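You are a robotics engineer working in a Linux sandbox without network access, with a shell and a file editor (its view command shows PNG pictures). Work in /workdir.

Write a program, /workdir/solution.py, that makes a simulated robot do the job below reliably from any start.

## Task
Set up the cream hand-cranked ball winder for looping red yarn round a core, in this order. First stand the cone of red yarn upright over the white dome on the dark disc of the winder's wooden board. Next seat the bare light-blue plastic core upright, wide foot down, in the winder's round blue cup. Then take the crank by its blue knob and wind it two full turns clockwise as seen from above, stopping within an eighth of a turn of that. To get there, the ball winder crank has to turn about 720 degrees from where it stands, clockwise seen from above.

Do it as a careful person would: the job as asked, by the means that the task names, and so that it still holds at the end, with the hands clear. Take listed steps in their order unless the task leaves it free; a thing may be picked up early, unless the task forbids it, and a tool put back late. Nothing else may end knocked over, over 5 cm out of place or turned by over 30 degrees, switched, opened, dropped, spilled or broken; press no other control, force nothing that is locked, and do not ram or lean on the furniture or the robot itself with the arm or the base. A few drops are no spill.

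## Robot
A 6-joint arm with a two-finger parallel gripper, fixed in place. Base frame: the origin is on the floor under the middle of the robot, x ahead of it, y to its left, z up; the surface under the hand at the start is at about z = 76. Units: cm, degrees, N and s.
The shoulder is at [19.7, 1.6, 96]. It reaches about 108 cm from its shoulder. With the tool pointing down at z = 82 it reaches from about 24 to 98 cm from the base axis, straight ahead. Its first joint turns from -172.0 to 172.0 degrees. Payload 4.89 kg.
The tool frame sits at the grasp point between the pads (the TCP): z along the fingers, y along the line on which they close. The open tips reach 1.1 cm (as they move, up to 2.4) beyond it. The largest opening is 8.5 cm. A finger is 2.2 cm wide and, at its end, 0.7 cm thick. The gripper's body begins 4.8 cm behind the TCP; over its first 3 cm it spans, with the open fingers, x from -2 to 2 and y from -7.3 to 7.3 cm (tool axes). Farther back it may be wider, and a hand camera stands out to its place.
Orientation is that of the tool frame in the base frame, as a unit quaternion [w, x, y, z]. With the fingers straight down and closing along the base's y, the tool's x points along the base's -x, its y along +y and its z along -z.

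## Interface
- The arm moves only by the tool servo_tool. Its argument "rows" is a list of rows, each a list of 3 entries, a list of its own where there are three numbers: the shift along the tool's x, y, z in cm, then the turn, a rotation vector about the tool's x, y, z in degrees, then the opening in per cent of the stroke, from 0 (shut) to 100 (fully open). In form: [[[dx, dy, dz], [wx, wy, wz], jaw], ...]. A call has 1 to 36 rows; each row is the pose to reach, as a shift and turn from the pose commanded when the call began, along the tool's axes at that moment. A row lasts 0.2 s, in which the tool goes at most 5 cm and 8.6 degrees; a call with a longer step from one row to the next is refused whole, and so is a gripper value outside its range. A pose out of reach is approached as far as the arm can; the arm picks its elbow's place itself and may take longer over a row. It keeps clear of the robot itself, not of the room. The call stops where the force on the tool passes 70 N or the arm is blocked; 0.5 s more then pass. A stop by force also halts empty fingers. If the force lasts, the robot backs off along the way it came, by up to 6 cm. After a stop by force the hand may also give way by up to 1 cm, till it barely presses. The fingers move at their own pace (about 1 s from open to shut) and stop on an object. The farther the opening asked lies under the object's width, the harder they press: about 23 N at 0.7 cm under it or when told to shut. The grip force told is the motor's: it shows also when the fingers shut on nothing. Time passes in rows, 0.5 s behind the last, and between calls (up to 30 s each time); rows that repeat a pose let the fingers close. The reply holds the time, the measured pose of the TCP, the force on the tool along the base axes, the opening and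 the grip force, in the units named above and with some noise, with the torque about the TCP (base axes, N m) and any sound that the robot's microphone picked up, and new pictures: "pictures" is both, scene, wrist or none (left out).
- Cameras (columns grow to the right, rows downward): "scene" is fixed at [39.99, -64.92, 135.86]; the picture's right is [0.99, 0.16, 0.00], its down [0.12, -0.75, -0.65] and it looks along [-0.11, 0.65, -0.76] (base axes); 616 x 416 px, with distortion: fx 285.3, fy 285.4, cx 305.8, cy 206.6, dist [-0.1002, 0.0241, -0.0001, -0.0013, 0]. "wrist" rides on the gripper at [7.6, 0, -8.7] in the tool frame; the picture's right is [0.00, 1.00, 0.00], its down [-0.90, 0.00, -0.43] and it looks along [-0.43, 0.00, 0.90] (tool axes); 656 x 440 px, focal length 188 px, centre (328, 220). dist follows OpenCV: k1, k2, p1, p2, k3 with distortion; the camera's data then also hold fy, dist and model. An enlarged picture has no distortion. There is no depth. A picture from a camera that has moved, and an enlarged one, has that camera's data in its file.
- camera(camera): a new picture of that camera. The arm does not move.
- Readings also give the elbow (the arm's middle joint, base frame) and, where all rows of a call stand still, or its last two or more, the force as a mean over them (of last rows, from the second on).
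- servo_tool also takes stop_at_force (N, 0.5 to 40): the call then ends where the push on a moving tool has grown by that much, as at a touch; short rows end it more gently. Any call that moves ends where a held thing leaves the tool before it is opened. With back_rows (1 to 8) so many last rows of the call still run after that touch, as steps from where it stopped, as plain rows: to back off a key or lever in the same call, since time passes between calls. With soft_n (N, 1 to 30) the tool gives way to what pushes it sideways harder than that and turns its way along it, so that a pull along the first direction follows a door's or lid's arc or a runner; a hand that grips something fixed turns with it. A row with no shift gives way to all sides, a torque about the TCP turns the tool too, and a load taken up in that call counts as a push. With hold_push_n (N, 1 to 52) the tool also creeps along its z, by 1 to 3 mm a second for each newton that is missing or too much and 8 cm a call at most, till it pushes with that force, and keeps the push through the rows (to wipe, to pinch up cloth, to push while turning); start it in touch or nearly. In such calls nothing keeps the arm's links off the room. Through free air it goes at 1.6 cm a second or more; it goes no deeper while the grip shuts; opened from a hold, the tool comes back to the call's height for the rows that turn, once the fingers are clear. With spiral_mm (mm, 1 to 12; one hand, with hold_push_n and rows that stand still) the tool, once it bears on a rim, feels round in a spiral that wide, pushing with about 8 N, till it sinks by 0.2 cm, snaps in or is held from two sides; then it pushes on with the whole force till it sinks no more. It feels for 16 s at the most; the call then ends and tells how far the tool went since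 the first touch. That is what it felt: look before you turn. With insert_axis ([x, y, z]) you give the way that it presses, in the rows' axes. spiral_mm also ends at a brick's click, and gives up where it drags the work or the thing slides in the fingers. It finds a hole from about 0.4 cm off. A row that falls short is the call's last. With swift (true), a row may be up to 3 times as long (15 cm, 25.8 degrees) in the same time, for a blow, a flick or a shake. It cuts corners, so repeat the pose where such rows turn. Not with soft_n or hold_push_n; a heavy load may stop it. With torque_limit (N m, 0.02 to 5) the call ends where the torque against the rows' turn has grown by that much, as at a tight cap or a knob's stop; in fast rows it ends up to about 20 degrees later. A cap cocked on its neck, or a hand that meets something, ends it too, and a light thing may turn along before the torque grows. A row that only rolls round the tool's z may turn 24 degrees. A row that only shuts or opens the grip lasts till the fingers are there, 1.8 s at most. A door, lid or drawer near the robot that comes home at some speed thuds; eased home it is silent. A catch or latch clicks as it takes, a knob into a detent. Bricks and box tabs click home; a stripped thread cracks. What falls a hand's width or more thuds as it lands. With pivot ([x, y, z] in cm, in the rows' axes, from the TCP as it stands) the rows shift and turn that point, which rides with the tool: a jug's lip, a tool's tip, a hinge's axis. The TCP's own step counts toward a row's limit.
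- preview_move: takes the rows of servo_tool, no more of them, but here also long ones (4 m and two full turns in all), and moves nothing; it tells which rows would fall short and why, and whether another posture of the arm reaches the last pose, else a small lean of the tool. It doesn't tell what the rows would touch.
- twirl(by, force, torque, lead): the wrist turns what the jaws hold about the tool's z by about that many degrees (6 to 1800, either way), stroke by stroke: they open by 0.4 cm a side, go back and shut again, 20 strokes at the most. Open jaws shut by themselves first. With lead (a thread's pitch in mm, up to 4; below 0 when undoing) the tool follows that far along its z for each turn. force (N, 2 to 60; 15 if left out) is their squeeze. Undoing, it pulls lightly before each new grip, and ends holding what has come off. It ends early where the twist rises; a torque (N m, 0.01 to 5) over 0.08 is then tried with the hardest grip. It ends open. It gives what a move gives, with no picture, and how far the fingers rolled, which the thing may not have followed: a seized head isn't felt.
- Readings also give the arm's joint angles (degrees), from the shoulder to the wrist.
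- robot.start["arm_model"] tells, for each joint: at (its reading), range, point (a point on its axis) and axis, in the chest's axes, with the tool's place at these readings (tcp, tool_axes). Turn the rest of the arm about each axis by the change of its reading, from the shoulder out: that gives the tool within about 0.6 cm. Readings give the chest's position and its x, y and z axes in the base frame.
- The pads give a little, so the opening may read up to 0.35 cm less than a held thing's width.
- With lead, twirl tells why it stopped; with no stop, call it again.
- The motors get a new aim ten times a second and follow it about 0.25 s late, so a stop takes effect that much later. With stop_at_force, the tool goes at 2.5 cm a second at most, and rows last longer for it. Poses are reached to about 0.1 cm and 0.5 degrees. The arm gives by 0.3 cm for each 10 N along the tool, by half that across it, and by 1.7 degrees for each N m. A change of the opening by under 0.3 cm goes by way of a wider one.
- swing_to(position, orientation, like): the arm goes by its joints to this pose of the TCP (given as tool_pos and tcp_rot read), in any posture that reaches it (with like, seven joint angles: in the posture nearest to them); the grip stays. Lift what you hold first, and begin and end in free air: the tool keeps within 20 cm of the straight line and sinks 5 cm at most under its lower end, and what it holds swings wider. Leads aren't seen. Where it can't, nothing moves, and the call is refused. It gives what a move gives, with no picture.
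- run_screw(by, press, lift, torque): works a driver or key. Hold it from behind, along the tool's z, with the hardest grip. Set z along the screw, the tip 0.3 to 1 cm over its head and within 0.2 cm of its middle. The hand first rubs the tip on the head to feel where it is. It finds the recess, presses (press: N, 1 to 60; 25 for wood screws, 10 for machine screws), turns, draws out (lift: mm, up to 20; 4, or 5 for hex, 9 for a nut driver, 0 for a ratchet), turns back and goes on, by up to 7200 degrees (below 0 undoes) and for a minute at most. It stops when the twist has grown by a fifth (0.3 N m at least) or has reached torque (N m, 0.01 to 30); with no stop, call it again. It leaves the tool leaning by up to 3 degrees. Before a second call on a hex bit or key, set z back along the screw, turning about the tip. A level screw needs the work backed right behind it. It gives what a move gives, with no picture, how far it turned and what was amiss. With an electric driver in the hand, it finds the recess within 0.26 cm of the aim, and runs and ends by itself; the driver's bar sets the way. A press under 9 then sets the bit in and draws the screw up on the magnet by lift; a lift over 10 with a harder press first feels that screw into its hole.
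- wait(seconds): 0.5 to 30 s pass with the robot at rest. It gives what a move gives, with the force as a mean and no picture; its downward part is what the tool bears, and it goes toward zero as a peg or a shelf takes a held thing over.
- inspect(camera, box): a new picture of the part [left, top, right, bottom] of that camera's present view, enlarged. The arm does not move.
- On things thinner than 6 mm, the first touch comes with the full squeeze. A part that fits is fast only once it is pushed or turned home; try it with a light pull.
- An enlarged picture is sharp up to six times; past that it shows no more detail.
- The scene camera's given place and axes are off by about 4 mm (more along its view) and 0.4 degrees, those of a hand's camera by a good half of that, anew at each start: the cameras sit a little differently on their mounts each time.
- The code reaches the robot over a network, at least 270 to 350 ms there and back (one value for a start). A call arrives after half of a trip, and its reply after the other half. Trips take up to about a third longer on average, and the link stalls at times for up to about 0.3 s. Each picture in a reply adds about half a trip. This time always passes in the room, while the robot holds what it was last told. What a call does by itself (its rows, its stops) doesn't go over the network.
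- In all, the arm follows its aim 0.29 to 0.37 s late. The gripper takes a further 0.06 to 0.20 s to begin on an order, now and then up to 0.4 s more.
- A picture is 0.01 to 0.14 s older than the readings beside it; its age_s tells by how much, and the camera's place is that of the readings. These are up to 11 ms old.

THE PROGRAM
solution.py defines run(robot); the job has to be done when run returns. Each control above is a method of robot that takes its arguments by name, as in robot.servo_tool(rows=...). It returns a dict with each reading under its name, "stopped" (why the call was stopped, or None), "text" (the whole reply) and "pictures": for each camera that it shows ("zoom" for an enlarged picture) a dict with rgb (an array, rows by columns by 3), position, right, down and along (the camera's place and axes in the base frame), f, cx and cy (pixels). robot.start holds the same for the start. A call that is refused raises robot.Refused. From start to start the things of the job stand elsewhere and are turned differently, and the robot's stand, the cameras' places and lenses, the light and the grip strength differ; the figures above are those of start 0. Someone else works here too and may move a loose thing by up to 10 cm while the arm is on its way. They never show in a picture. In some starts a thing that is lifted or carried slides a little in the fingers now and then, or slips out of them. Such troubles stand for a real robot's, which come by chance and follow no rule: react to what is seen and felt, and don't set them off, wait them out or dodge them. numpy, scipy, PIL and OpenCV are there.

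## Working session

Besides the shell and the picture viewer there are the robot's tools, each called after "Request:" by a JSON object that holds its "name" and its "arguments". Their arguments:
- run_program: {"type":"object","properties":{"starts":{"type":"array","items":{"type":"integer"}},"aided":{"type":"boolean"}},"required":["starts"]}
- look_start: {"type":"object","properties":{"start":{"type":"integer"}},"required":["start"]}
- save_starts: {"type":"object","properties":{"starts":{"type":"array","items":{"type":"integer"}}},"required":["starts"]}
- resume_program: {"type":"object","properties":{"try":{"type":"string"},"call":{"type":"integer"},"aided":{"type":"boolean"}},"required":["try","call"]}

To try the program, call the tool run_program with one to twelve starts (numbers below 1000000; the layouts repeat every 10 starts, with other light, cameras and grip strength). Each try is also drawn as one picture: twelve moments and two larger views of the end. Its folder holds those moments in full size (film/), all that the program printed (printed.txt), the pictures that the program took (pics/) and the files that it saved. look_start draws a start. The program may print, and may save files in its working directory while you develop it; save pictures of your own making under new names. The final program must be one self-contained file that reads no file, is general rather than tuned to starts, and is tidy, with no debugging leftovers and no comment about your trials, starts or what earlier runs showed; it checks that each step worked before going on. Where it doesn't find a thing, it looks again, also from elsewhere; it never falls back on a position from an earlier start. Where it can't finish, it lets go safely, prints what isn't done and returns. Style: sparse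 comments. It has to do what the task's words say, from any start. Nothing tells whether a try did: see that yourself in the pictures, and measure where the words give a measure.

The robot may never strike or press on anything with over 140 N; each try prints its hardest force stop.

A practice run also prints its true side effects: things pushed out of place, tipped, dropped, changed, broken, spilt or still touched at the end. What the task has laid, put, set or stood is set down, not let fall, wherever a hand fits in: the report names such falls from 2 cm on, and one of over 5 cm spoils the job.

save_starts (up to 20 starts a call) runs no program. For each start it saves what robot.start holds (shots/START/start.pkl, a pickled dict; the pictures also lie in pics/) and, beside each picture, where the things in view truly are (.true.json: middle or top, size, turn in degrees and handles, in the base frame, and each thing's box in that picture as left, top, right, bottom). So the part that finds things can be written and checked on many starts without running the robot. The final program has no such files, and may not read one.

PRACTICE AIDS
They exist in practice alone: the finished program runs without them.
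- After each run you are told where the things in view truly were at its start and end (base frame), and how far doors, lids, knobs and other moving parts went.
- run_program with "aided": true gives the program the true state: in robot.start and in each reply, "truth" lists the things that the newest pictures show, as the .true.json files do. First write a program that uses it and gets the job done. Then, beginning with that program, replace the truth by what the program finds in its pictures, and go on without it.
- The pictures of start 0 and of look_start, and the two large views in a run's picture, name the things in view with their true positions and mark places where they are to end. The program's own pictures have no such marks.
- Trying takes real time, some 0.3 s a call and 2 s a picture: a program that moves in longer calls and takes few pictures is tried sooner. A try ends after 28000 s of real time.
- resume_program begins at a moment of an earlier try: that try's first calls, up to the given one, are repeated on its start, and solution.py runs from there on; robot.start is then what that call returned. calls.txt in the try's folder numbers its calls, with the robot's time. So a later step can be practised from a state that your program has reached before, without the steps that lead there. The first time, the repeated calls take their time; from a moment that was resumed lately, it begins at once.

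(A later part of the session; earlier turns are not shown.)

```bash
cd /workdir; ls; ls dev runs; wc -l dev/main.py; sed -n 1,420p dev/main.py
```

```text
dev
pics
runs
shots
solution.py
start0
dev:
base.py
base2.py
cal1.py
cal2.py
cal3.py
ed.py
fake.py
geo.py
main.py
mont.py
replay.py
t1.py
t2.py
t3.py
t4.py
truth.py
vis0.py
wrap.py

runs:
002_start0
003_start0
004_start0
004_start1
004_start13
004_start14
004_start15
004_start8
005_start7
007_start7
008_start7
009_start1
009_start13
009_start15
009_start8
1111 dev/main.py
"""Sets up the ball winder: red cone over the dome, core into the cup, two turns of the crank.

Lengths are in cm and angles in degrees. Things are found by fitting their outlines to colour borders.
"""
from typing import NamedTuple

import cv2
import numpy as np
from scipy import ndimage
from scipy.spatial.transform import Rotation

UP = np.array([0.0, 0.0, 1.0])
TABLE = 76.0
WINDING = 720.0
HOVER = 9.0
MARGIN = 2.5


class Failure(Exception):
    """The step cannot be finished."""


class Setback(Failure):
    """The step can be begun again."""


class Slip(Setback):
    def __init__(self, body):
        super().__init__(f'the {body.shape.name} slipped out')
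        self.body = body


# ---------------------------------------------------------------- geometry

def norm(v):
    return np.linalg.norm(v, axis=-1)


def dot(a, b):
    return (a * b).sum(-1)


def unit(v):
    return v / np.maximum(norm(v), 1e-9)[..., None]


def heading(angle):
    a = np.radians(angle)
    return np.stack([np.cos(a), np.sin(a), np.zeros_like(a)], -1)


def wrap(angle):
    return (angle + 180) % 360 - 180


def turn(axis, angle):
    vectors = np.multiply.outer(np.asarray(angle, float), axis)
    matrices = Rotation.from_rotvec(vectors.reshape(-1, 3), degrees=True).as_matrix()
    return matrices.reshape(vectors.shape + (3,))


def corners(xs, ys, zs):
    return np.stack(np.meshgrid(xs, ys, zs), -1).reshape(-1, 3).astype(float)


def pointing_down(azimuth, lean=0.0):
    """Tool axes with the camera towards the azimuth and the fingers leaning that way."""
    return turn(UP, azimuth) @ turn([0, -1, 0], lean) @ np.diag([1.0, -1.0, -1.0])


class Pose:
    """One pose of the tool, or an array of them."""

    def __init__(self, p, R):
        shape = np.broadcast_shapes(np.shape(p)[:-1], np.shape(R)[:-2])
        self.p = np.broadcast_to(p, shape + (3,))
        self.R = np.broadcast_to(R, shape + (3, 3))
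        self.z = self.R[..., 2]
        self.back = unit(UP - self.z)

    def __getitem__(self, index):
        return Pose(self.p[index], self.R[index])

    def shifted(self, shift):
        return Pose(self.p + shift, self.R)

    def backed(self, rise):
        return self.shifted(self.back * (rise / self.back[..., 2])[..., None])

    def place(self, points):
        return self.p[..., None, :] + points @ np.swapaxes(self.R, -1, -2)


# ---------------------------------------------------------------- the things

class Shape(NamedTuple):
    """A round thing; its coloured parts are convex and given as (height, radius) rings."""
    name: str
    colour: str
    length: float
    parts: tuple
    grip: float = 0.0
    width: float = 0.0
    jaw: float = 100.0


YARN = (((1.3, 4.05), (1.75, 4.29), (16.8, 3.1), (17.2, 2.7)),)
RED_CONE = Shape('red cone', 'red', 17.4, YARN, grip=14.0, width=6.5)
BLUE_CONE = Shape('blue cone', 'blue', 17.4, YARN, grip=14.0, width=6.5)
CORE = Shape('core', 'blue', 9.5, (((0.1, 2.88), (1.02, 2.88)), ((0.9, 1.91), (9.21, 1.6), (9.5, 1.31))),
             grip=7.3, width=3.4, jaw=75.0)
CUP = Shape('cup', 'blue', 1.84, (((0.0, 3.57), (1.84, 3.57)),))
DISC = Shape('disc', 'dark', 0.6, (((0.0, 5.15), (0.6, 5.15)),))
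DOME = Shape('dome', 'cream', 2.9, (((0.0, 2.6), (2.9, 1.45)),))
KNOB = Shape('knob', 'blue', 3.1, (((0.0, 1.07), (2.82, 1.15), (3.1, 1.03)),), grip=2.9, width=2.3, jaw=60.0)
CIRCLE = heading(np.arange(48) * 7.5)[:, :2]


class Body(NamedTuple):
    shape: Shape
    foot: np.ndarray
    axis: np.ndarray = UP

    @property
    def centre(self):
        return self.foot + self.axis * self.shape.length / 2

    @property
    def tilt(self):
        return np.degrees(np.arccos(np.clip(self.axis[2], -1, 1)))

    @property
    def bottom(self):
        return np.vstack(self.outline())[:, 2].min() - self.shape.parts[0][0][0] * self.axis[2]

    def outline(self, grow=0.0):
        first = unit(np.cross(self.axis, [0.3, 0.8, 0.52]))
        ring = CIRCLE @ [first, np.cross(self.axis, first)]
        ends = (-grow, grow) if grow else (0.0,)
        return [np.vstack([self.foot + (h + end) * self.axis + (r + grow) * ring for h, r in part for end in ends])
                for part in self.shape.parts]

    def moved(self, shift, rotation=np.eye(3), pivot=0.0):
        return Body(self.shape, rotation @ (self.foot - pivot) + pivot + shift, rotation @ self.axis)

    def in_tool(self, pose):
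        return self.moved(-pose.p, pose.R.T, pose.p)

    def in_room(self, pose):
        return self.moved(pose.p, pose.R)

    def distance(self, other):
        return max(norm(self.foot - other.foot), norm(self.centre - other.centre))


class Winder(NamedTuple):
    """Its origin is on the table under the cup, with x along the board towards the disc."""
    origin: np.ndarray
    yaw: float
    crank: float = 0.0

    def at(self, *points):
        return self.origin + np.array(points, float).squeeze() @ turn(UP, self.yaw).T

    def knob_foot(self, crank):
        return self.at((-7.2, 11.5, 6.15)) + 5.0 * heading(crank)

    @property
    def knob(self):
        return Body(KNOB, self.knob_foot(self.crank))

    @property
    def cup(self):
        return Body(CUP, self.at((0, 0, 5.04)))

    @property
    def disc(self):
        return Body(DISC, self.at((12.23, 2.02, 1.2)))

    @property
    def cone_seat(self):
        return self.at((12.23, 2.02, 1.8))

    @property
    def core_seat(self):
        return self.at((0, 0, 5.4))

    def solids(self):
        board = corners((-13.6, 18.6), (-5.3, 14.4), (0, 1.2))
        case = corners((-12.4, 4.6), (-4.2, 9.8), (0, 4.0))
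        hub = corners((-10.0, -4.2), (9.0, 14.0), (0, 5.5))
        guide = corners((-12.5, -9.9), (-9.3, 0.2), (4.0, 15.7))
        round_parts = self.cup, self.disc, Body(DOME, self.cone_seat)
        return [self.at(*box) for box in (board, case, hub, guide)] + [b.outline()[0] for b in round_parts]


# Spots on and beside the winder, by the colour that they show.
WINDER_SPOTS = (
    ('blue', corners((-1.8, 0, 1.8), (-1.8, 0, 1.8), (6.0,))),
    ('cream', np.vstack([corners((-9, -6), (-2, 2, 5, 8), (4.0,)), corners((-3, 0, 3), (7.5,), (4.0,))])),
    ('cream', corners((11.5, 13.0), (1.3, 2.8), (3.8,))),
    ('dark', np.c_[4.1 * CIRCLE[::4] + (12.23, 2.02), np.full(12, 1.8)]),
    ('wood', np.vstack([corners((8, 11, 14, 17), (9.5, 13), (1.2,)), corners((17.5,), (-4, 7), (1.2,))])),
    ('dark', np.vstack([corners((21,), (-3, 2, 7, 12), (0,)), corners((2, 7, 12, 17), (17,), (0,))])),
)


# ---------------------------------------------------------------- seeing

def grown(mask, pixels):
    return cv2.dilate(mask.view(np.uint8), np.ones((2 * pixels + 1,) * 2)).view(bool)


def balanced(rgb):
    """The picture smoothed and freed of its colour cast, going by its grey parts."""
    image = cv2.GaussianBlur(rgb.astype(np.float32), (0, 0), 0.8)
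    pixels = image[::4, ::4].reshape(-1, 3)
    level = pixels.mean(1)
    grey = (np.ptp(pixels, axis=1) < 0.2 * level) & (level > 50) & (level < 190)
    return image / np.median(pixels[grey] / level[grey, None], 0) if grey.sum() > 300 else image


class Shot:
    """A picture with its camera. `mount` corrects the camera's given place and axes."""

    def __init__(self, picture, mount=np.zeros(6), blind=()):
        self.origin = np.array(picture['position'], float)
        self.axes = np.array([picture[key] for key in ('right', 'down', 'along')], float)
        self.focal = picture['f']
        self.centre = np.array([picture['cx'], picture['cy']]) - 0.5
        self.radial = picture.get('dist', (0, 0))[:2]
        self.mount = mount
        self.size = picture['rgb'].shape[:2]
        r, g, b = cv2.split(balanced(picture['rgb']))
        total = r + g + b + 15
        low, high = np.minimum(np.minimum(r, g), b), np.maximum(np.maximum(r, g), b)
        dark = r < 0.7 * ndimage.maximum_filter(cv2.GaussianBlur(r, (0, 0), 2), int(0.3 * self.focal))
        self.contrast = {'red': r - g, 'blue': b - r, 'dark': -r}
        self.mask = {
            'red': r - g > 0.22 * total,
            'blue': (b - r > 0.09 * total) & (b - g > 0.25 * (b - r)),
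            'dark': dark,
            'wood': ~dark & (g > 130) & (r - b > 0.04 * total),
            'cream': ~dark & (low > 140) & (high - low < 0.07 * total),
            'vivid': (b - r > 0.055 * total) | (r - b > 0.08 * total) & (g > 165),
        }
        self.faint = {'red': r - g > 0.14 * total, 'blue': (b - r > 0.045 * total) & (b - g > 0.25 * (b - r))}
        self.blind = self.cover(blind)
        self.borders, self.regions = {}, {}

    def project(self, points, mount=None):
        mount = self.mount if mount is None else mount
        q = (points - self.origin) @ self.axes.T
        q = q + mount[:3] + np.cross(np.radians(mount[3:]), q)
        flat = q[..., :2] / np.maximum(q[..., 2:], 0.2)
        r2 = np.minimum(dot(flat, flat), 3)[..., None]
        return flat * (1 + self.radial[0] * r2 + self.radial[1] * r2 ** 2) * self.focal + self.centre

    def scale(self, point):
        return self.focal / max((point - self.origin) @ self.axes[2], 2.0)

    def sample(self, image, points, blind=None):
        """The image's values at the points, and which of the points are in view."""
        pixels = np.rint(self.project(points)).astype(int)
        inside = np.clip(pixels, 0, np.array(self.size[::-1]) - 1)
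        index = inside[..., 1], inside[..., 0]
        return image[index], (pixels == inside).all(-1) & ~(self.blind if blind is None else blind)[index]

    def hulls(self, parts):
        return [cv2.convexHull(np.rint(self.project(part) * 8).astype(np.int32)) for part in parts]

    def cover(self, parts):
        image = np.zeros(self.size, np.uint8)
        for hull in self.hulls(parts):
            cv2.fillConvexPoly(image, hull, 1, shift=3)
        return image.view(bool)

    def region(self, colour):
        """The colour's mask without specks and holes."""
        if colour not in self.regions:
            mask = ndimage.binary_opening(self.mask[colour], np.ones((3, 3)))
            self.regions[colour] = mask if colour == 'dark' else ndimage.binary_fill_holes(mask)
        return self.regions[colour]

    def hidden(self, others):
        """Where the fingers or the other things may be in the way."""
        hidden = self.blind.copy()
        for other in others:
            hidden |= self.cover(other.outline(0.3)) & grown(self.region(other.shape.colour), 2)
        return hidden

    def border(self, colour):
        """Points on the colour's border, to a fraction of a pixel, with their outward normals."""
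        if colour not in self.borders:
            mask = self.region(colour).astype(np.uint8)
            contours = cv2.findContours(mask, cv2.RETR_LIST, cv2.CHAIN_APPROX_NONE)[0]
            points = np.vstack([np.zeros((0, 2), int)] + [contour[::2, 0] for contour in contours])
            points = points[((points > 3) & (points < np.array(self.size[::-1]) - 4)).all(1)]
            slope = np.dstack(np.gradient(cv2.GaussianBlur(mask.astype(np.float32), (0, 0), 2))[::-1])
            normals = -unit(slope[points[:, 1], points[:, 0]])
            steps = np.arange(-4, 4.01, 0.5)
            probes = points[:, None] + normals[:, None] * steps[:, None]
            values = ndimage.map_coordinates(self.contrast[colour], probes.T[::-1], order=1, mode='nearest')
            weight = np.maximum(-np.gradient(values, axis=0), 0) ** 3 + 1e-9
            self.borders[colour] = points + normals * (steps @ weight / weight.sum(0))[:, None], normals
        return self.borders[colour]


class Sight:
    """The border near one body in one shot, to be matched with the body's outline."""

    def __init__(self, shot, body, hidden):
        points, normals = shot.border(body.shape.colour)
        usable = shot.cover(body.outline(3.5)) & ~grown(hidden, 2)
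        keep = usable[tuple(np.clip(np.rint(points).astype(int)[:, ::-1], 0, np.array(shot.size) - 1).T)]
        stride = 1 + keep.sum() // 250
        self.shot, self.points, self.normals = shot, points[keep][::stride], normals[keep][::stride]
        self.scale = shot.scale(body.centre)

    def match(self, parts):
        """For each point: its distance outside the outline, the normal there, and the edge it lies on."""
        best, first = None, 0
        for part in parts:
            i = cv2.convexHull(part.astype(np.float32), returnPoints=False)[:, 0]
            j = np.roll(i, -1)
            edge = part[j] - part[i]
            normal = unit(edge[:, ::-1] * (1, -1))
            outside = np.where(norm(edge) > 1e-3, self.points @ normal.T - dot(part[i], normal), -1e9)
            k = outside.argmax(1)
            along = np.clip(dot(self.points - part[i[k]], edge[k]) / (dot(edge[k], edge[k]) + 1e-9), 0, 1)
            rows = np.c_[outside.max(1), normal[k], i[k] + first, j[k] + first, along]
            best = rows if best is None else np.where(rows[:, :1] < best[:, :1], rows, best)
            first += len(part)
        return best


def adjust(spread, sights, draw):
    """Robust least squares for the changes, of the expected spread, that lay outlines on borders.

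    draw(changes) gives the projected parts for each sight.
    """
    spread = np.array(spread, float)
    x = np.zeros(len(spread))
    for gate in (3.5, 3, 2, 1.5, 1, 0.7, 0.5, 0.35, 0.3, 0.3):
        normal, gradient = np.diag(spread ** -2), -x / spread ** 2
        nudged = [draw(x + step) for step in 1e-3 * np.eye(len(x))]
        for n, (sight, parts) in enumerate(zip(sights, draw(x))):
            rows = sight.match(parts)
            reach = max(gate * sight.scale, 2.0)
            rows = rows[(abs(rows[:, 0]) < reach) & (dot(rows[:, 1:3], sight.normals) > 0.75)]
            i, j, along = rows[:, 3].astype(int), rows[:, 4].astype(int), rows[:, 5:]
            motion = 1e3 * (np.array([np.vstack(other[n]) for other in nudged]) - np.vstack(parts))
            slope = dot(motion[:, i] * (1 - along) + motion[:, j] * along, rows[:, 1:3])
            weight = (1 - (rows[:, 0] / reach) ** 2) ** 2 * 40 / max(len(rows), 40) / (0.5 + 0.06 * sight.scale) ** 2
            normal += (slope * weight) @ slope.T
            gradient += (slope * weight) @ rows[:, 0]
        x += np.linalg.solve(normal, gradient)
    return x


class Evidence:
    """Some shots, less what the fingers and the other known things hide in them."""

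    def __init__(self, shots, others=(), enough=0.3):
        self.views = [(shot, shot.hidden(others)) for shot in shots]
        self.enough = enough

    def score(self, body):
        """How well the body's outline covers its colour, from 0 to 1; less where not enough of it shows."""
        inner, outer = body.outline(), body.outline(1.0)
        hits = union = seen = 1e-6
        for shot, hidden in self.views:
            area = max(cv2.contourArea(cv2.convexHull(np.vstack(shot.hulls(inner)))) / 64, 1)
            inside, colour = shot.cover(inner) & ~hidden, shot.region(body.shape.colour)
            hits += np.count_nonzero(inside & (colour | shot.faint[body.shape.colour])) / area
            union += np.count_nonzero(inside | shot.cover(outer) & colour & ~hidden) / area
            seen += np.count_nonzero(inside) / area
        return hits / union * min(1, seen / self.enough)

    def refine(self, body, spread, basis=np.eye(3), pivot=None):
        """The body shifted along and turned about the basis to fit; spread is in cm and degrees."""
        pivot = body.centre if pivot is None else pivot
        sights = [Sight(shot, body, hidden) for shot, hidden in self.views]
        sights = [sight for sight in sights if len(sight.points) > 5]

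        def posed(x):
            return body.moved(basis @ x[:3], turn(basis @ x[3:], 1), pivot)

        def draw(x):
            parts = posed(x).outline()
            return [[sight.shot.project(part) for part in parts] for sight in sights]

        return posed(adjust(spread, sights, draw))

    def best(self, bodies, least=0.72):
        scores = [self.score(body) + 0.03 * (body.tilt < 5) for body in bodies]
        return bodies[np.argmax(scores)] if scores and max(scores) > least else None

    def votes(self, colour, points):
        """Counts, over the views and the last axis of the points, of those that show the colour and those in view."""
        hits = seen = 0
        for shot, hidden in self.views:
            value, visible = shot.sample(shot.region(colour), points(shot) if callable(points) else points, hidden)
            hits, seen = hits + (value & visible).sum(-1), seen + visible.sum(-1)
        return hits, seen

    def candidates(self, models, shifts, count):
        """The likeliest of the models at any of the shifts, no two alike."""
        shape, rated = models[0].shape, []
        hits, seen = self.votes(shape.colour, (models[0].centre + shifts)[:, None])
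        shifts = shifts[(hits > 0) & (hits >= seen - 1)]
        beside = np.array([[-1], [1]]) * (shape.width / 2 + 1.5)
        for model in models:
            inner = np.vstack([part[::8] for part in model.outline()]) * 0.8 + model.centre * 0.2
            waist = (model.centre + shifts)[:, None]
            hits, seen = self.votes(shape.colour, inner + shifts[:, None])
            spill, around = self.votes(
                shape.colour, lambda shot: waist + beside * unit(np.cross(model.axis, waist - shot.origin)))
            rating = hits / (seen + 0.3 * len(inner)) - 0.5 * spill / np.maximum(around, 1)
            rated += [(rating[k], model.moved(shifts[k])) for k in np.flatnonzero(rating > 0.3)]
```

```bash
cd /workdir; sed -n 420,780p dev/main.py
```

```text
            rated += [(rating[k], model.moved(shifts[k])) for k in np.flatnonzero(rating > 0.3)]
        chosen = []
        for _, body in sorted(rated, key=lambda pair: -pair[0]):
            if len(chosen) < count and all(body.distance(other) > 0.35 * shape.length for other in chosen):
                chosen.append(body)
        return chosen

    def locate(self, shape, centre):
        """The thing wherever it stands or lies round the centre, which is on the table; or None."""
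        grid = np.arange(-66, 66, 1.2)
        shifts = corners(grid, grid, (0, 2.2, 4.5))
        shifts = centre + shifts[(shifts[:, 2] == 0) | (norm(shifts) < 24)]
        wide, narrow = shape.parts[0][1], shape.parts[-1][-2]
        slope = (wide[1] - narrow[1]) / (narrow[0] - wide[0])
        lying = [Body(shape, -axis * shape.length / 2, axis)
                 for axis in unit(heading(np.arange(0, 360, 20)) - UP * slope)]
        lying = [body.moved(-body.bottom * UP) for body in lying]
        trials = self.candidates([Body(shape, np.zeros(3))], shifts, 5) + self.candidates(lying, shifts, 8)
        trials = [self.refine(body, (2, 2, 1, 10, 10, 10)) for body in trials]
        found = self.best([body for body in trials if -1 < body.bottom - centre[2] < 9])
        if found and found.tilt < 5 and abs(found.foot[2] - centre[2]) < 0.6:
            return self.refine(Body(shape, np.append(found.foot[:2], centre[2])), (1, 1, 1e-3, 1e-3, 1e-3, 1e-3))
        return found

    def track(self, body):
        """The body, looked for at its place and nearby at the same level and tilt; or None."""
        grid = np.arange(-15, 15, 1.0)
        spread = (2, 2, 1e-3, 1e-3, 1e-3, 1e-3) if body.tilt < 0.5 else (2, 2, 0.1, 1, 1, 10)
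        trials = [body] + self.candidates([body], corners(grid, grid, (0,)), 3)
        return self.best([self.refine(trial, spread) for trial in trials])


def spot_winder(shots):
    """The winder to about a centimetre, or None."""
    cups = corners(np.arange(-20, 125, 1.25), np.arange(-110, 110, 1.25), (TABLE + 6,))
    cups = cups[np.any([np.logical_and(*shot.sample(shot.mask['blue'], cups)) for shot in shots], 0)]
    if not len(cups):
        return None
    origins, yaws = cups - 6 * UP, np.arange(0, 360, 5.0)
    scores = 0
    for colour, spots in WINDER_SPOTS:
        points = origins[:, None, None] + spots @ np.swapaxes(turn(UP, yaws), 1, 2)
        samples = [shot.sample(shot.mask[colour], points) for shot in shots]
        hits = sum((value & seen).sum(-1) for value, seen in samples)
        scores = scores + hits / np.maximum(sum(seen.sum(-1) for _, seen in samples), len(spots))
    i, j = np.unravel_index(scores.argmax(), scores.shape)
    return Winder(origins[i], yaws[j]) if scores[i, j] > 0.7 * len(WINDER_SPOTS) else None


def spot_crank(winder, evidence):
    """The crank's angle, or None."""
    angles = np.arange(0, 360, 8.0)
    rough = angles[np.argmax([evidence.score(winder._replace(crank=angle).knob) for angle in angles])]
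    knob = evidence.refine(winder._replace(crank=rough).knob, (1, 1, 0.05, 0.1, 0.1, 0.1))
    arm = knob.foot - winder.knob_foot(rough) + 5.0 * heading(rough)
    return np.degrees(np.arctan2(arm[1], arm[0])) if evidence.score(knob) > 0.45 else None


def fit_winder(winder, shots, shapes):
    """The winder's exact pose and the hand camera's mounting error, from shots of differing poses."""
    def marks(model):
        return [body for body in (model.cup, model.disc, model.knob) if body.shape in shapes]

    pairs = [(k, Sight(shot, body, shot.blind)) for shot in shots for k, body in enumerate(marks(winder))]
    pairs = [(k, sight) for k, sight in pairs if len(sight.points) > 5]

    def posed(x):
        return Winder(winder.origin + x[:3], winder.yaw + x[3], winder.crank + x[4])

    def draw(x):
        outlines = [body.outline()[0] for body in marks(posed(x))]
        return [[sight.shot.project(outlines[k], x[5:])] for k, sight in pairs]

    x = adjust((2, 2, 1, 5, 10) + (0.25,) * 6, [sight for _, sight in pairs], draw)
    return posed(x), x[5:]


# ---------------------------------------------------------------- moving

def finger_boxes(gap):
    """What the gripper fills of the hand camera's view, in the tool frame."""
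    y = gap / 2
    boxes = (corners((-1.4, 1.4), (y - 0.25, y + 1.7), (-2.5, 2.5 - 0.013 * gap ** 2)),
             corners((-2.1, 2.1), (y + 0.3, y + 3.5), (-7, -2.2)),
             corners((-2.4, 2.4), (0, 5.5), (-9, -5.4)))
    return [box * (1, side, 1) for box in boxes for side in (1, -1)]


def hand_balls(gap):
    """Rows of (x, y, z, radius) in the tool frame."""
    y = gap / 2
    finger = np.array([(0, y + 0.4, 1.0, 1.1), (0, y + 1.1, -1.5, 1.5), (0, min(y + 2, 5.3), -5.5, 2.1)])
    rest = [(0, 0, -10, 4.2), (0, 0, -16, 4.5), (8.3, 0, -9.7, 2.2), (-4.5, 0, -9.5, 2.0)]
    return np.vstack([finger, finger * (1, -1, 1, 1), rest])


def load_balls(held):
    points = np.vstack([part[::6] for part in held.outline()] + [held.foot])
    return np.c_[points, np.zeros(len(points))]


class Linkage:
    """The arm's build: which poses it reaches, and where its links are then."""
    UPPER_ARM, FOREARM, SIDE_OFFSET, WRIST, TOOL = 42.5, 39.2, 13.4, 10.0, 24.2
    ROLL_LIMIT = 167.0

    def __init__(self, start):
        self.shoulder = np.array(start['chest position']) + start['arm_model']['point'][0]

    def axes(self, p, z):
        """The direction of the elbow's axis and of the middle wrist joint's."""
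        out = p - self.TOOL * z - self.shoulder
        offset = np.arcsin(np.minimum(self.SIDE_OFFSET / norm(out[..., :2]), 1))
        side = heading(np.degrees(np.arctan2(out[..., 1], out[..., 0]) - offset) + 90)
        return side, unit(np.cross(z, side))

    def roll(self, pose):
        middle = self.axes(pose.p, pose.z)[1]
        return np.degrees(np.arctan2(dot(pose.R[..., 1], middle), -dot(pose.R[..., 0], middle)))

    def blend(self, start, end, p, share):
        """Poses at p that are turned by a share of the way from start to end, never past the wrist's stop."""
        z = unit(start.z + share[..., None] * (end.z - start.z))
        roll = np.radians(self.roll(start) + share * (self.roll(end) - self.roll(start)))[..., None]
        middle = self.axes(p, z)[1]
        x = np.sin(roll) * np.cross(middle, z) - np.cos(roll) * middle
        return Pose(p, np.stack(np.broadcast_arrays(x, np.cross(z, x), z), -1))

    def line(self, start, end, count):
        share = np.arange(1, count + 1) / count
        start, end = (Pose(pose.p[..., None, :], pose.R[..., None, :, :]) for pose in (start, end))
        return self.blend(start, end, start.p + share[:, None] * (end.p - start.p), share)

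    def links(self, pose):
        """Whether the poses are within reach, and the centres and radii of balls along the links."""
        side, middle = self.axes(pose.p, pose.z)
        last = pose.p - self.TOOL * pose.z
        second = last - self.WRIST * middle
        first = second - self.SIDE_OFFSET * side
        span = norm(first - self.shoulder)[..., None]
        along = (first - self.shoulder) / span
        part = (self.UPPER_ARM ** 2 - self.FOREARM ** 2 + span ** 2) / (2 * span)
        bend = np.sqrt(np.maximum(self.UPPER_ARM ** 2 - part ** 2, 0))
        elbow = self.shoulder + part * along + bend * np.cross(along, side)
        centres = [last, second, (first + second) / 2, elbow + self.SIDE_OFFSET * side]
        centres += [first + share * (elbow - first) for share in np.linspace(0, 1, 6)]
        reached = ((abs(span[..., 0] - 53) < 27.7) & (dot(along[..., :2], side[..., 1::-1] * (1, -1)) > 0.3)
                   & (abs(dot(pose.z, side)) < 0.85) & (abs(self.roll(pose)) < self.ROLL_LIMIT))
        return reached, np.stack(centres, -2), np.full(len(centres), 6.0)


class Space:
    """The distance to the nearest obstacle, from known solids and from colourful clutter seen in the views."""
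    SIZE, HEIGHT = 140, 32

    def __init__(self, linkage, centre, solids, ignored, views):
        self.linkage, self.corner = linkage, centre - (self.SIZE / 2, self.SIZE / 2, 0)
        heights = self.clutter(solids + ignored, views)
        for solid in solids:
            stamp = np.zeros(heights.shape, np.uint8)
            hull = cv2.convexHull(np.rint((solid - self.corner)[:, 1::-1] * 8).astype(np.int32))
            cv2.fillConvexPoly(stamp, hull, 1, shift=3)
            heights = np.maximum(heights, stamp * (solid[:, 2].max() - centre[2] + 0.5))
        self.distance = ndimage.distance_transform_edt(np.arange(self.HEIGHT) > heights[..., None])

    def clutter(self, solids, views):
        cells = self.corner + np.moveaxis(np.mgrid[:self.SIZE, :self.SIZE, 2:15:3], 0, -1)
        colourful, plain = np.zeros((2,) + cells.shape[:-1], int)
        for shot in views:
            vivid = grown(ndimage.binary_opening(shot.mask['vivid']), 2)
            value, seen = shot.sample(vivid, cells, grown(shot.cover(solids) | shot.blind, 4))
            colourful += seen & value
            plain += seen & ~value
        return 3.5 * np.cumprod((colourful >= 2) & (plain == 0), -1).sum(-1)

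    def room(self, points):
        return ndimage.map_coordinates(self.distance, np.moveaxis(points - self.corner, -1, 0), order=1, mode='nearest')

    def crowding(self, pose, balls, margin=MARGIN):
        """How far arm and hand come within the margin of anything; infinite where out of reach."""
        reached, centres, radii = self.linkage.links(pose)
        room = self.room(np.concatenate([centres, pose.place(balls[:, :3])], -2)) - np.append(radii, balls[:, 3])
        return np.where(reached, (np.maximum(margin - room, 0) ** 2 + 20 * np.maximum(-room, 0) ** 2).sum(-1), np.inf)

    def route(self, start, end, balls, cruise=0.0):
        """Key poses of a short, clear way that is no higher than it has to be."""
        levels = min(start.p[2], end.p[2]) + np.arange(0, 30, 2.0)[:, None, None]
        share = np.linspace(0.1, 0.9, 5)[:, None]
        first, last = (pose.backed(np.maximum(levels - pose.p[2], 0)) for pose in (start, end))
        aside = np.arange(-20, 21, 4.0)[:, None] * unit(np.cross(UP, end.p - start.p))
        via = self.linkage.blend(start, end, first.p + share[..., None] * (last.p - first.p) + aside, share)
        keys = [Pose(np.broadcast_to(key.p, via.p.shape), key.R) for key in (start, first, via, last, end)]
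        cost = 3 * abs(levels - max(levels.min(), cruise)) + 0.05 * norm(aside)
        for a, b in zip(keys, keys[1:]):
            length = norm(b.p - a.p)
            cost = cost + length + (length + 1) * self.crowding(self.linkage.line(a, b, 8), balls).mean(-1)
        best = np.unravel_index(cost.argmin(), cost.shape)
        if not np.isfinite(cost[best]):
            raise Setback('there is no way within reach')
        return [key[best] for key in keys[1:]]


class Arm:
    def __init__(self, robot):
        self.robot, self.reading = robot, robot.start
        self.linkage = Linkage(robot.start)
        self.aim = self.pose
        self.jaw = 100.0
        self.mount = np.zeros(6)
        self.camera = (robot.start['pictures']['wrist']['position'] - self.pose.p) @ self.pose.R
        self.held = None

    @property
    def pose(self):
        rotation = Rotation.from_quat(np.roll(self.reading['tcp_rot'], -1))
        return Pose(np.array(self.reading['tool_pos']), rotation.as_matrix())

    @property
    def gap(self):
        return self.reading['finger_gap']

    def rows(self, start, poses):
        turns = Rotation.from_matrix(start.R.T @ poses.R).as_rotvec(degrees=True)
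        return [[a.tolist(), b.tolist(), self.jaw] for a, b in zip((poses.p - start.p) @ start.R, turns)]

    def send(self, rows, **options):
        """True if the rows ran to their end, False after a touch that was asked for."""
        self.reading = self.robot.servo_tool(rows=rows, **options)
        stopped = self.reading['stopped'] or ('out of reach' if 'out of reach' in self.reading['text'] else None)
        if stopped:
            self.aim = self.pose
        if self.held and ('left the tool' in (stopped or '') or self.gap < 0.6 * self.held.shape.width):
            body, self.held = self.held.in_room(self.pose), None
            raise Slip(body)
        if stopped and 'as was asked' not in stopped:
            raise Setback(stopped)
        return not stopped

    def follow(self, poses, **options):
        for first in range(0, len(poses.p), 36):
            part = poses[first:first + 36]
            rows, self.aim = self.rows(self.aim, part), part[-1]
            if not self.send(rows, **options):
                return False
        return True

    def glide(self, *keys, step=2.5, **options):
        legs = []
        for a, b in zip((self.aim,) + keys, keys):
            probe = self.linkage.line(a, b, 20).R
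            swing = 20 * np.degrees(Rotation.from_matrix(np.swapaxes(probe[:-1], 1, 2) @ probe[1:]).magnitude().max())
            legs.append(self.linkage.line(a, b, 1 + int(max(norm(b.p - a.p) / step, swing / 7.0))))
        return self.follow(Pose(np.vstack([leg.p for leg in legs]), np.vstack([leg.R for leg in legs])), **options)

    def settle(self):
        """Takes out what the tool is off its aim."""
        for _ in range(2):
            shift, twist, jaw = self.rows(self.pose, self.aim[None])[0]
            if norm(shift) < 0.08 and norm(twist) < 0.7:
                break
            if norm(shift) > 3 or norm(twist) > 8:
                self.aim = self.pose
                raise Setback('the arm is off its aim')
            self.send([[shift, twist if norm(twist) > 0.7 else [0, 0, 0], jaw]] * 2)

    def set_jaw(self, jaw):
        if jaw > 0:
            self.held = None
        if jaw != self.jaw:
            self.jaw = jaw
            self.send([[[0, 0, 0], [0, 0, 0], jaw]] * 2)

    def take(self, body):
        """Notes the body as held; the pads centre it between them."""
        held = body.in_tool(self.pose)
        self.held = Body(body.shape, held.foot * (1, 0, 1), unit(held.axis * (1, 0, 1)))

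    def shot(self, picture):
        return Shot(picture, self.mount, [self.pose.place(box) for box in finger_boxes(self.gap)])

    def look(self):
        self.send([[[0, 0, 0], [0, 0, 0], self.jaw]], pictures='wrist')
        return self.shot(self.reading['pictures']['wrist'])

    def close_up(self, wide, parts):
        """The parts enlarged, or the wide shot where they are at its edge."""
        pixels = wide.project(np.vstack(parts))
        low, high = np.maximum(pixels.min(0) - 10, 0), np.minimum(pixels.max(0) + 10, wide.size[::-1])
        if (high - low).min() < 25:
            return wide
        return self.shot(self.robot.inspect(camera='wrist', box=[*low.tolist(), *high.tolist()])['pictures']['zoom'])


# ---------------------------------------------------------------- the job

def holds(body):
    """Tool poses that close across the body, by pitch and by the turn about its axis."""
    side = unit(np.cross(body.axis, UP)) if body.tilt > 1e-3 else np.array([0.0, 1.0, 0.0])
    base = np.column_stack([np.cross(body.axis, side), side, -body.axis])
    pitches = np.array([0] + [sign * pitch for pitch in (8, 16, 24, 34, 45, 56, 68, 80) for sign in (1, -1)])
    R = base @ turn(UP, np.arange(0, 360, 15)) @ turn([0, 1, 0], pitches)[:, None]
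    pose = Pose(body.foot + body.shape.grip * body.axis, R)
    tips = pose.p[..., 2] + 2.3 * R[..., 2, 2] - 1.1 * abs(R[..., 2, 0])
    return pose.shifted(np.maximum(body.bottom + 0.4 - tips, 0)[..., None] * UP)


def settings(held, seat):
    """Tool poses that stand the held body upright on the seat."""
    level = np.cross(held.axis, [0.0, 0.0, -1.0])
    tilt = np.degrees(np.arctan2(norm(level), -held.axis[2]))
    R = pointing_down(np.arange(0, 360, 15)) @ turn(unit(level), tilt)
    return Pose(seat - R @ held.foot, R)


class Job:
    def __init__(self, robot):
        self.robot, self.arm = robot, Arm(robot)
        self.winder = None
        self.bodies = {}
        self.views = []
        self.fresh = []
        self.first_crank = None

    # ------------------------------------------------------------ looking

    def others(self, shape):
        bodies = self.winder.cup, self.winder.knob, *self.bodies.values()
        return [body for body in bodies if body.shape != shape]

    def space(self, target=None):
        """The room to move in; the target is not counted as an obstacle."""
        solids = self.winder.solids() + [part for body in self.others(target and target.shape) for part in body.outline()]
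        ignored = target.outline(0.5) if target else []
        return Space(self.arm.linkage, self.winder.origin, solids, ignored, self.views[-5:])

    def look(self):
        shot = self.arm.look()
        self.views.append(shot)
        self.fresh.append(shot)
        return shot

    def travel(self, end, space):
        arm = self.arm
        arm.glide(*space.route(arm.aim, end, hand_balls(arm.gap), self.winder.origin[2] + 22))

    def look_at(self, target, distance=32.0):
        """Looks at the target from a side that the fresh shots have not seen."""
        arm, space = self.arm, self.space()
        R = pointing_down(np.arange(0, 360, 20), np.array([[-30], [-15], [10]])).reshape(-1, 3, 3)
        sight = R @ unit(np.array([-0.15, 0.0, 1.0]))
        poses = Pose(target - distance * sight - R @ arm.camera, R)
        novelty = np.min([norm(sight - unit(target - shot.origin)) + 0.4 * norm(R[..., 1] - shot.axes[0])
                          for shot in self.fresh] or [norm(sight + UP)], 0)
        blocked = space.room(target - sight[:, None] * np.arange(9, 25)[:, None]).min(1) < 3
        stray = np.maximum(norm((poses.p - 24 * poses.z - self.winder.origin)[:, :2]) - 25, 0)
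        cost = (space.crowding(poses, hand_balls(8.5), 5.0) - 40 * novelty + 15 * blocked + stray
                + 0.1 * norm(poses.p - arm.aim.p) + 0.02 * abs(arm.linkage.roll(poses) - arm.linkage.roll(arm.aim)))
        if np.isfinite(cost.min()):
            self.travel(poses[cost.argmin()], space)
        return self.look()
```

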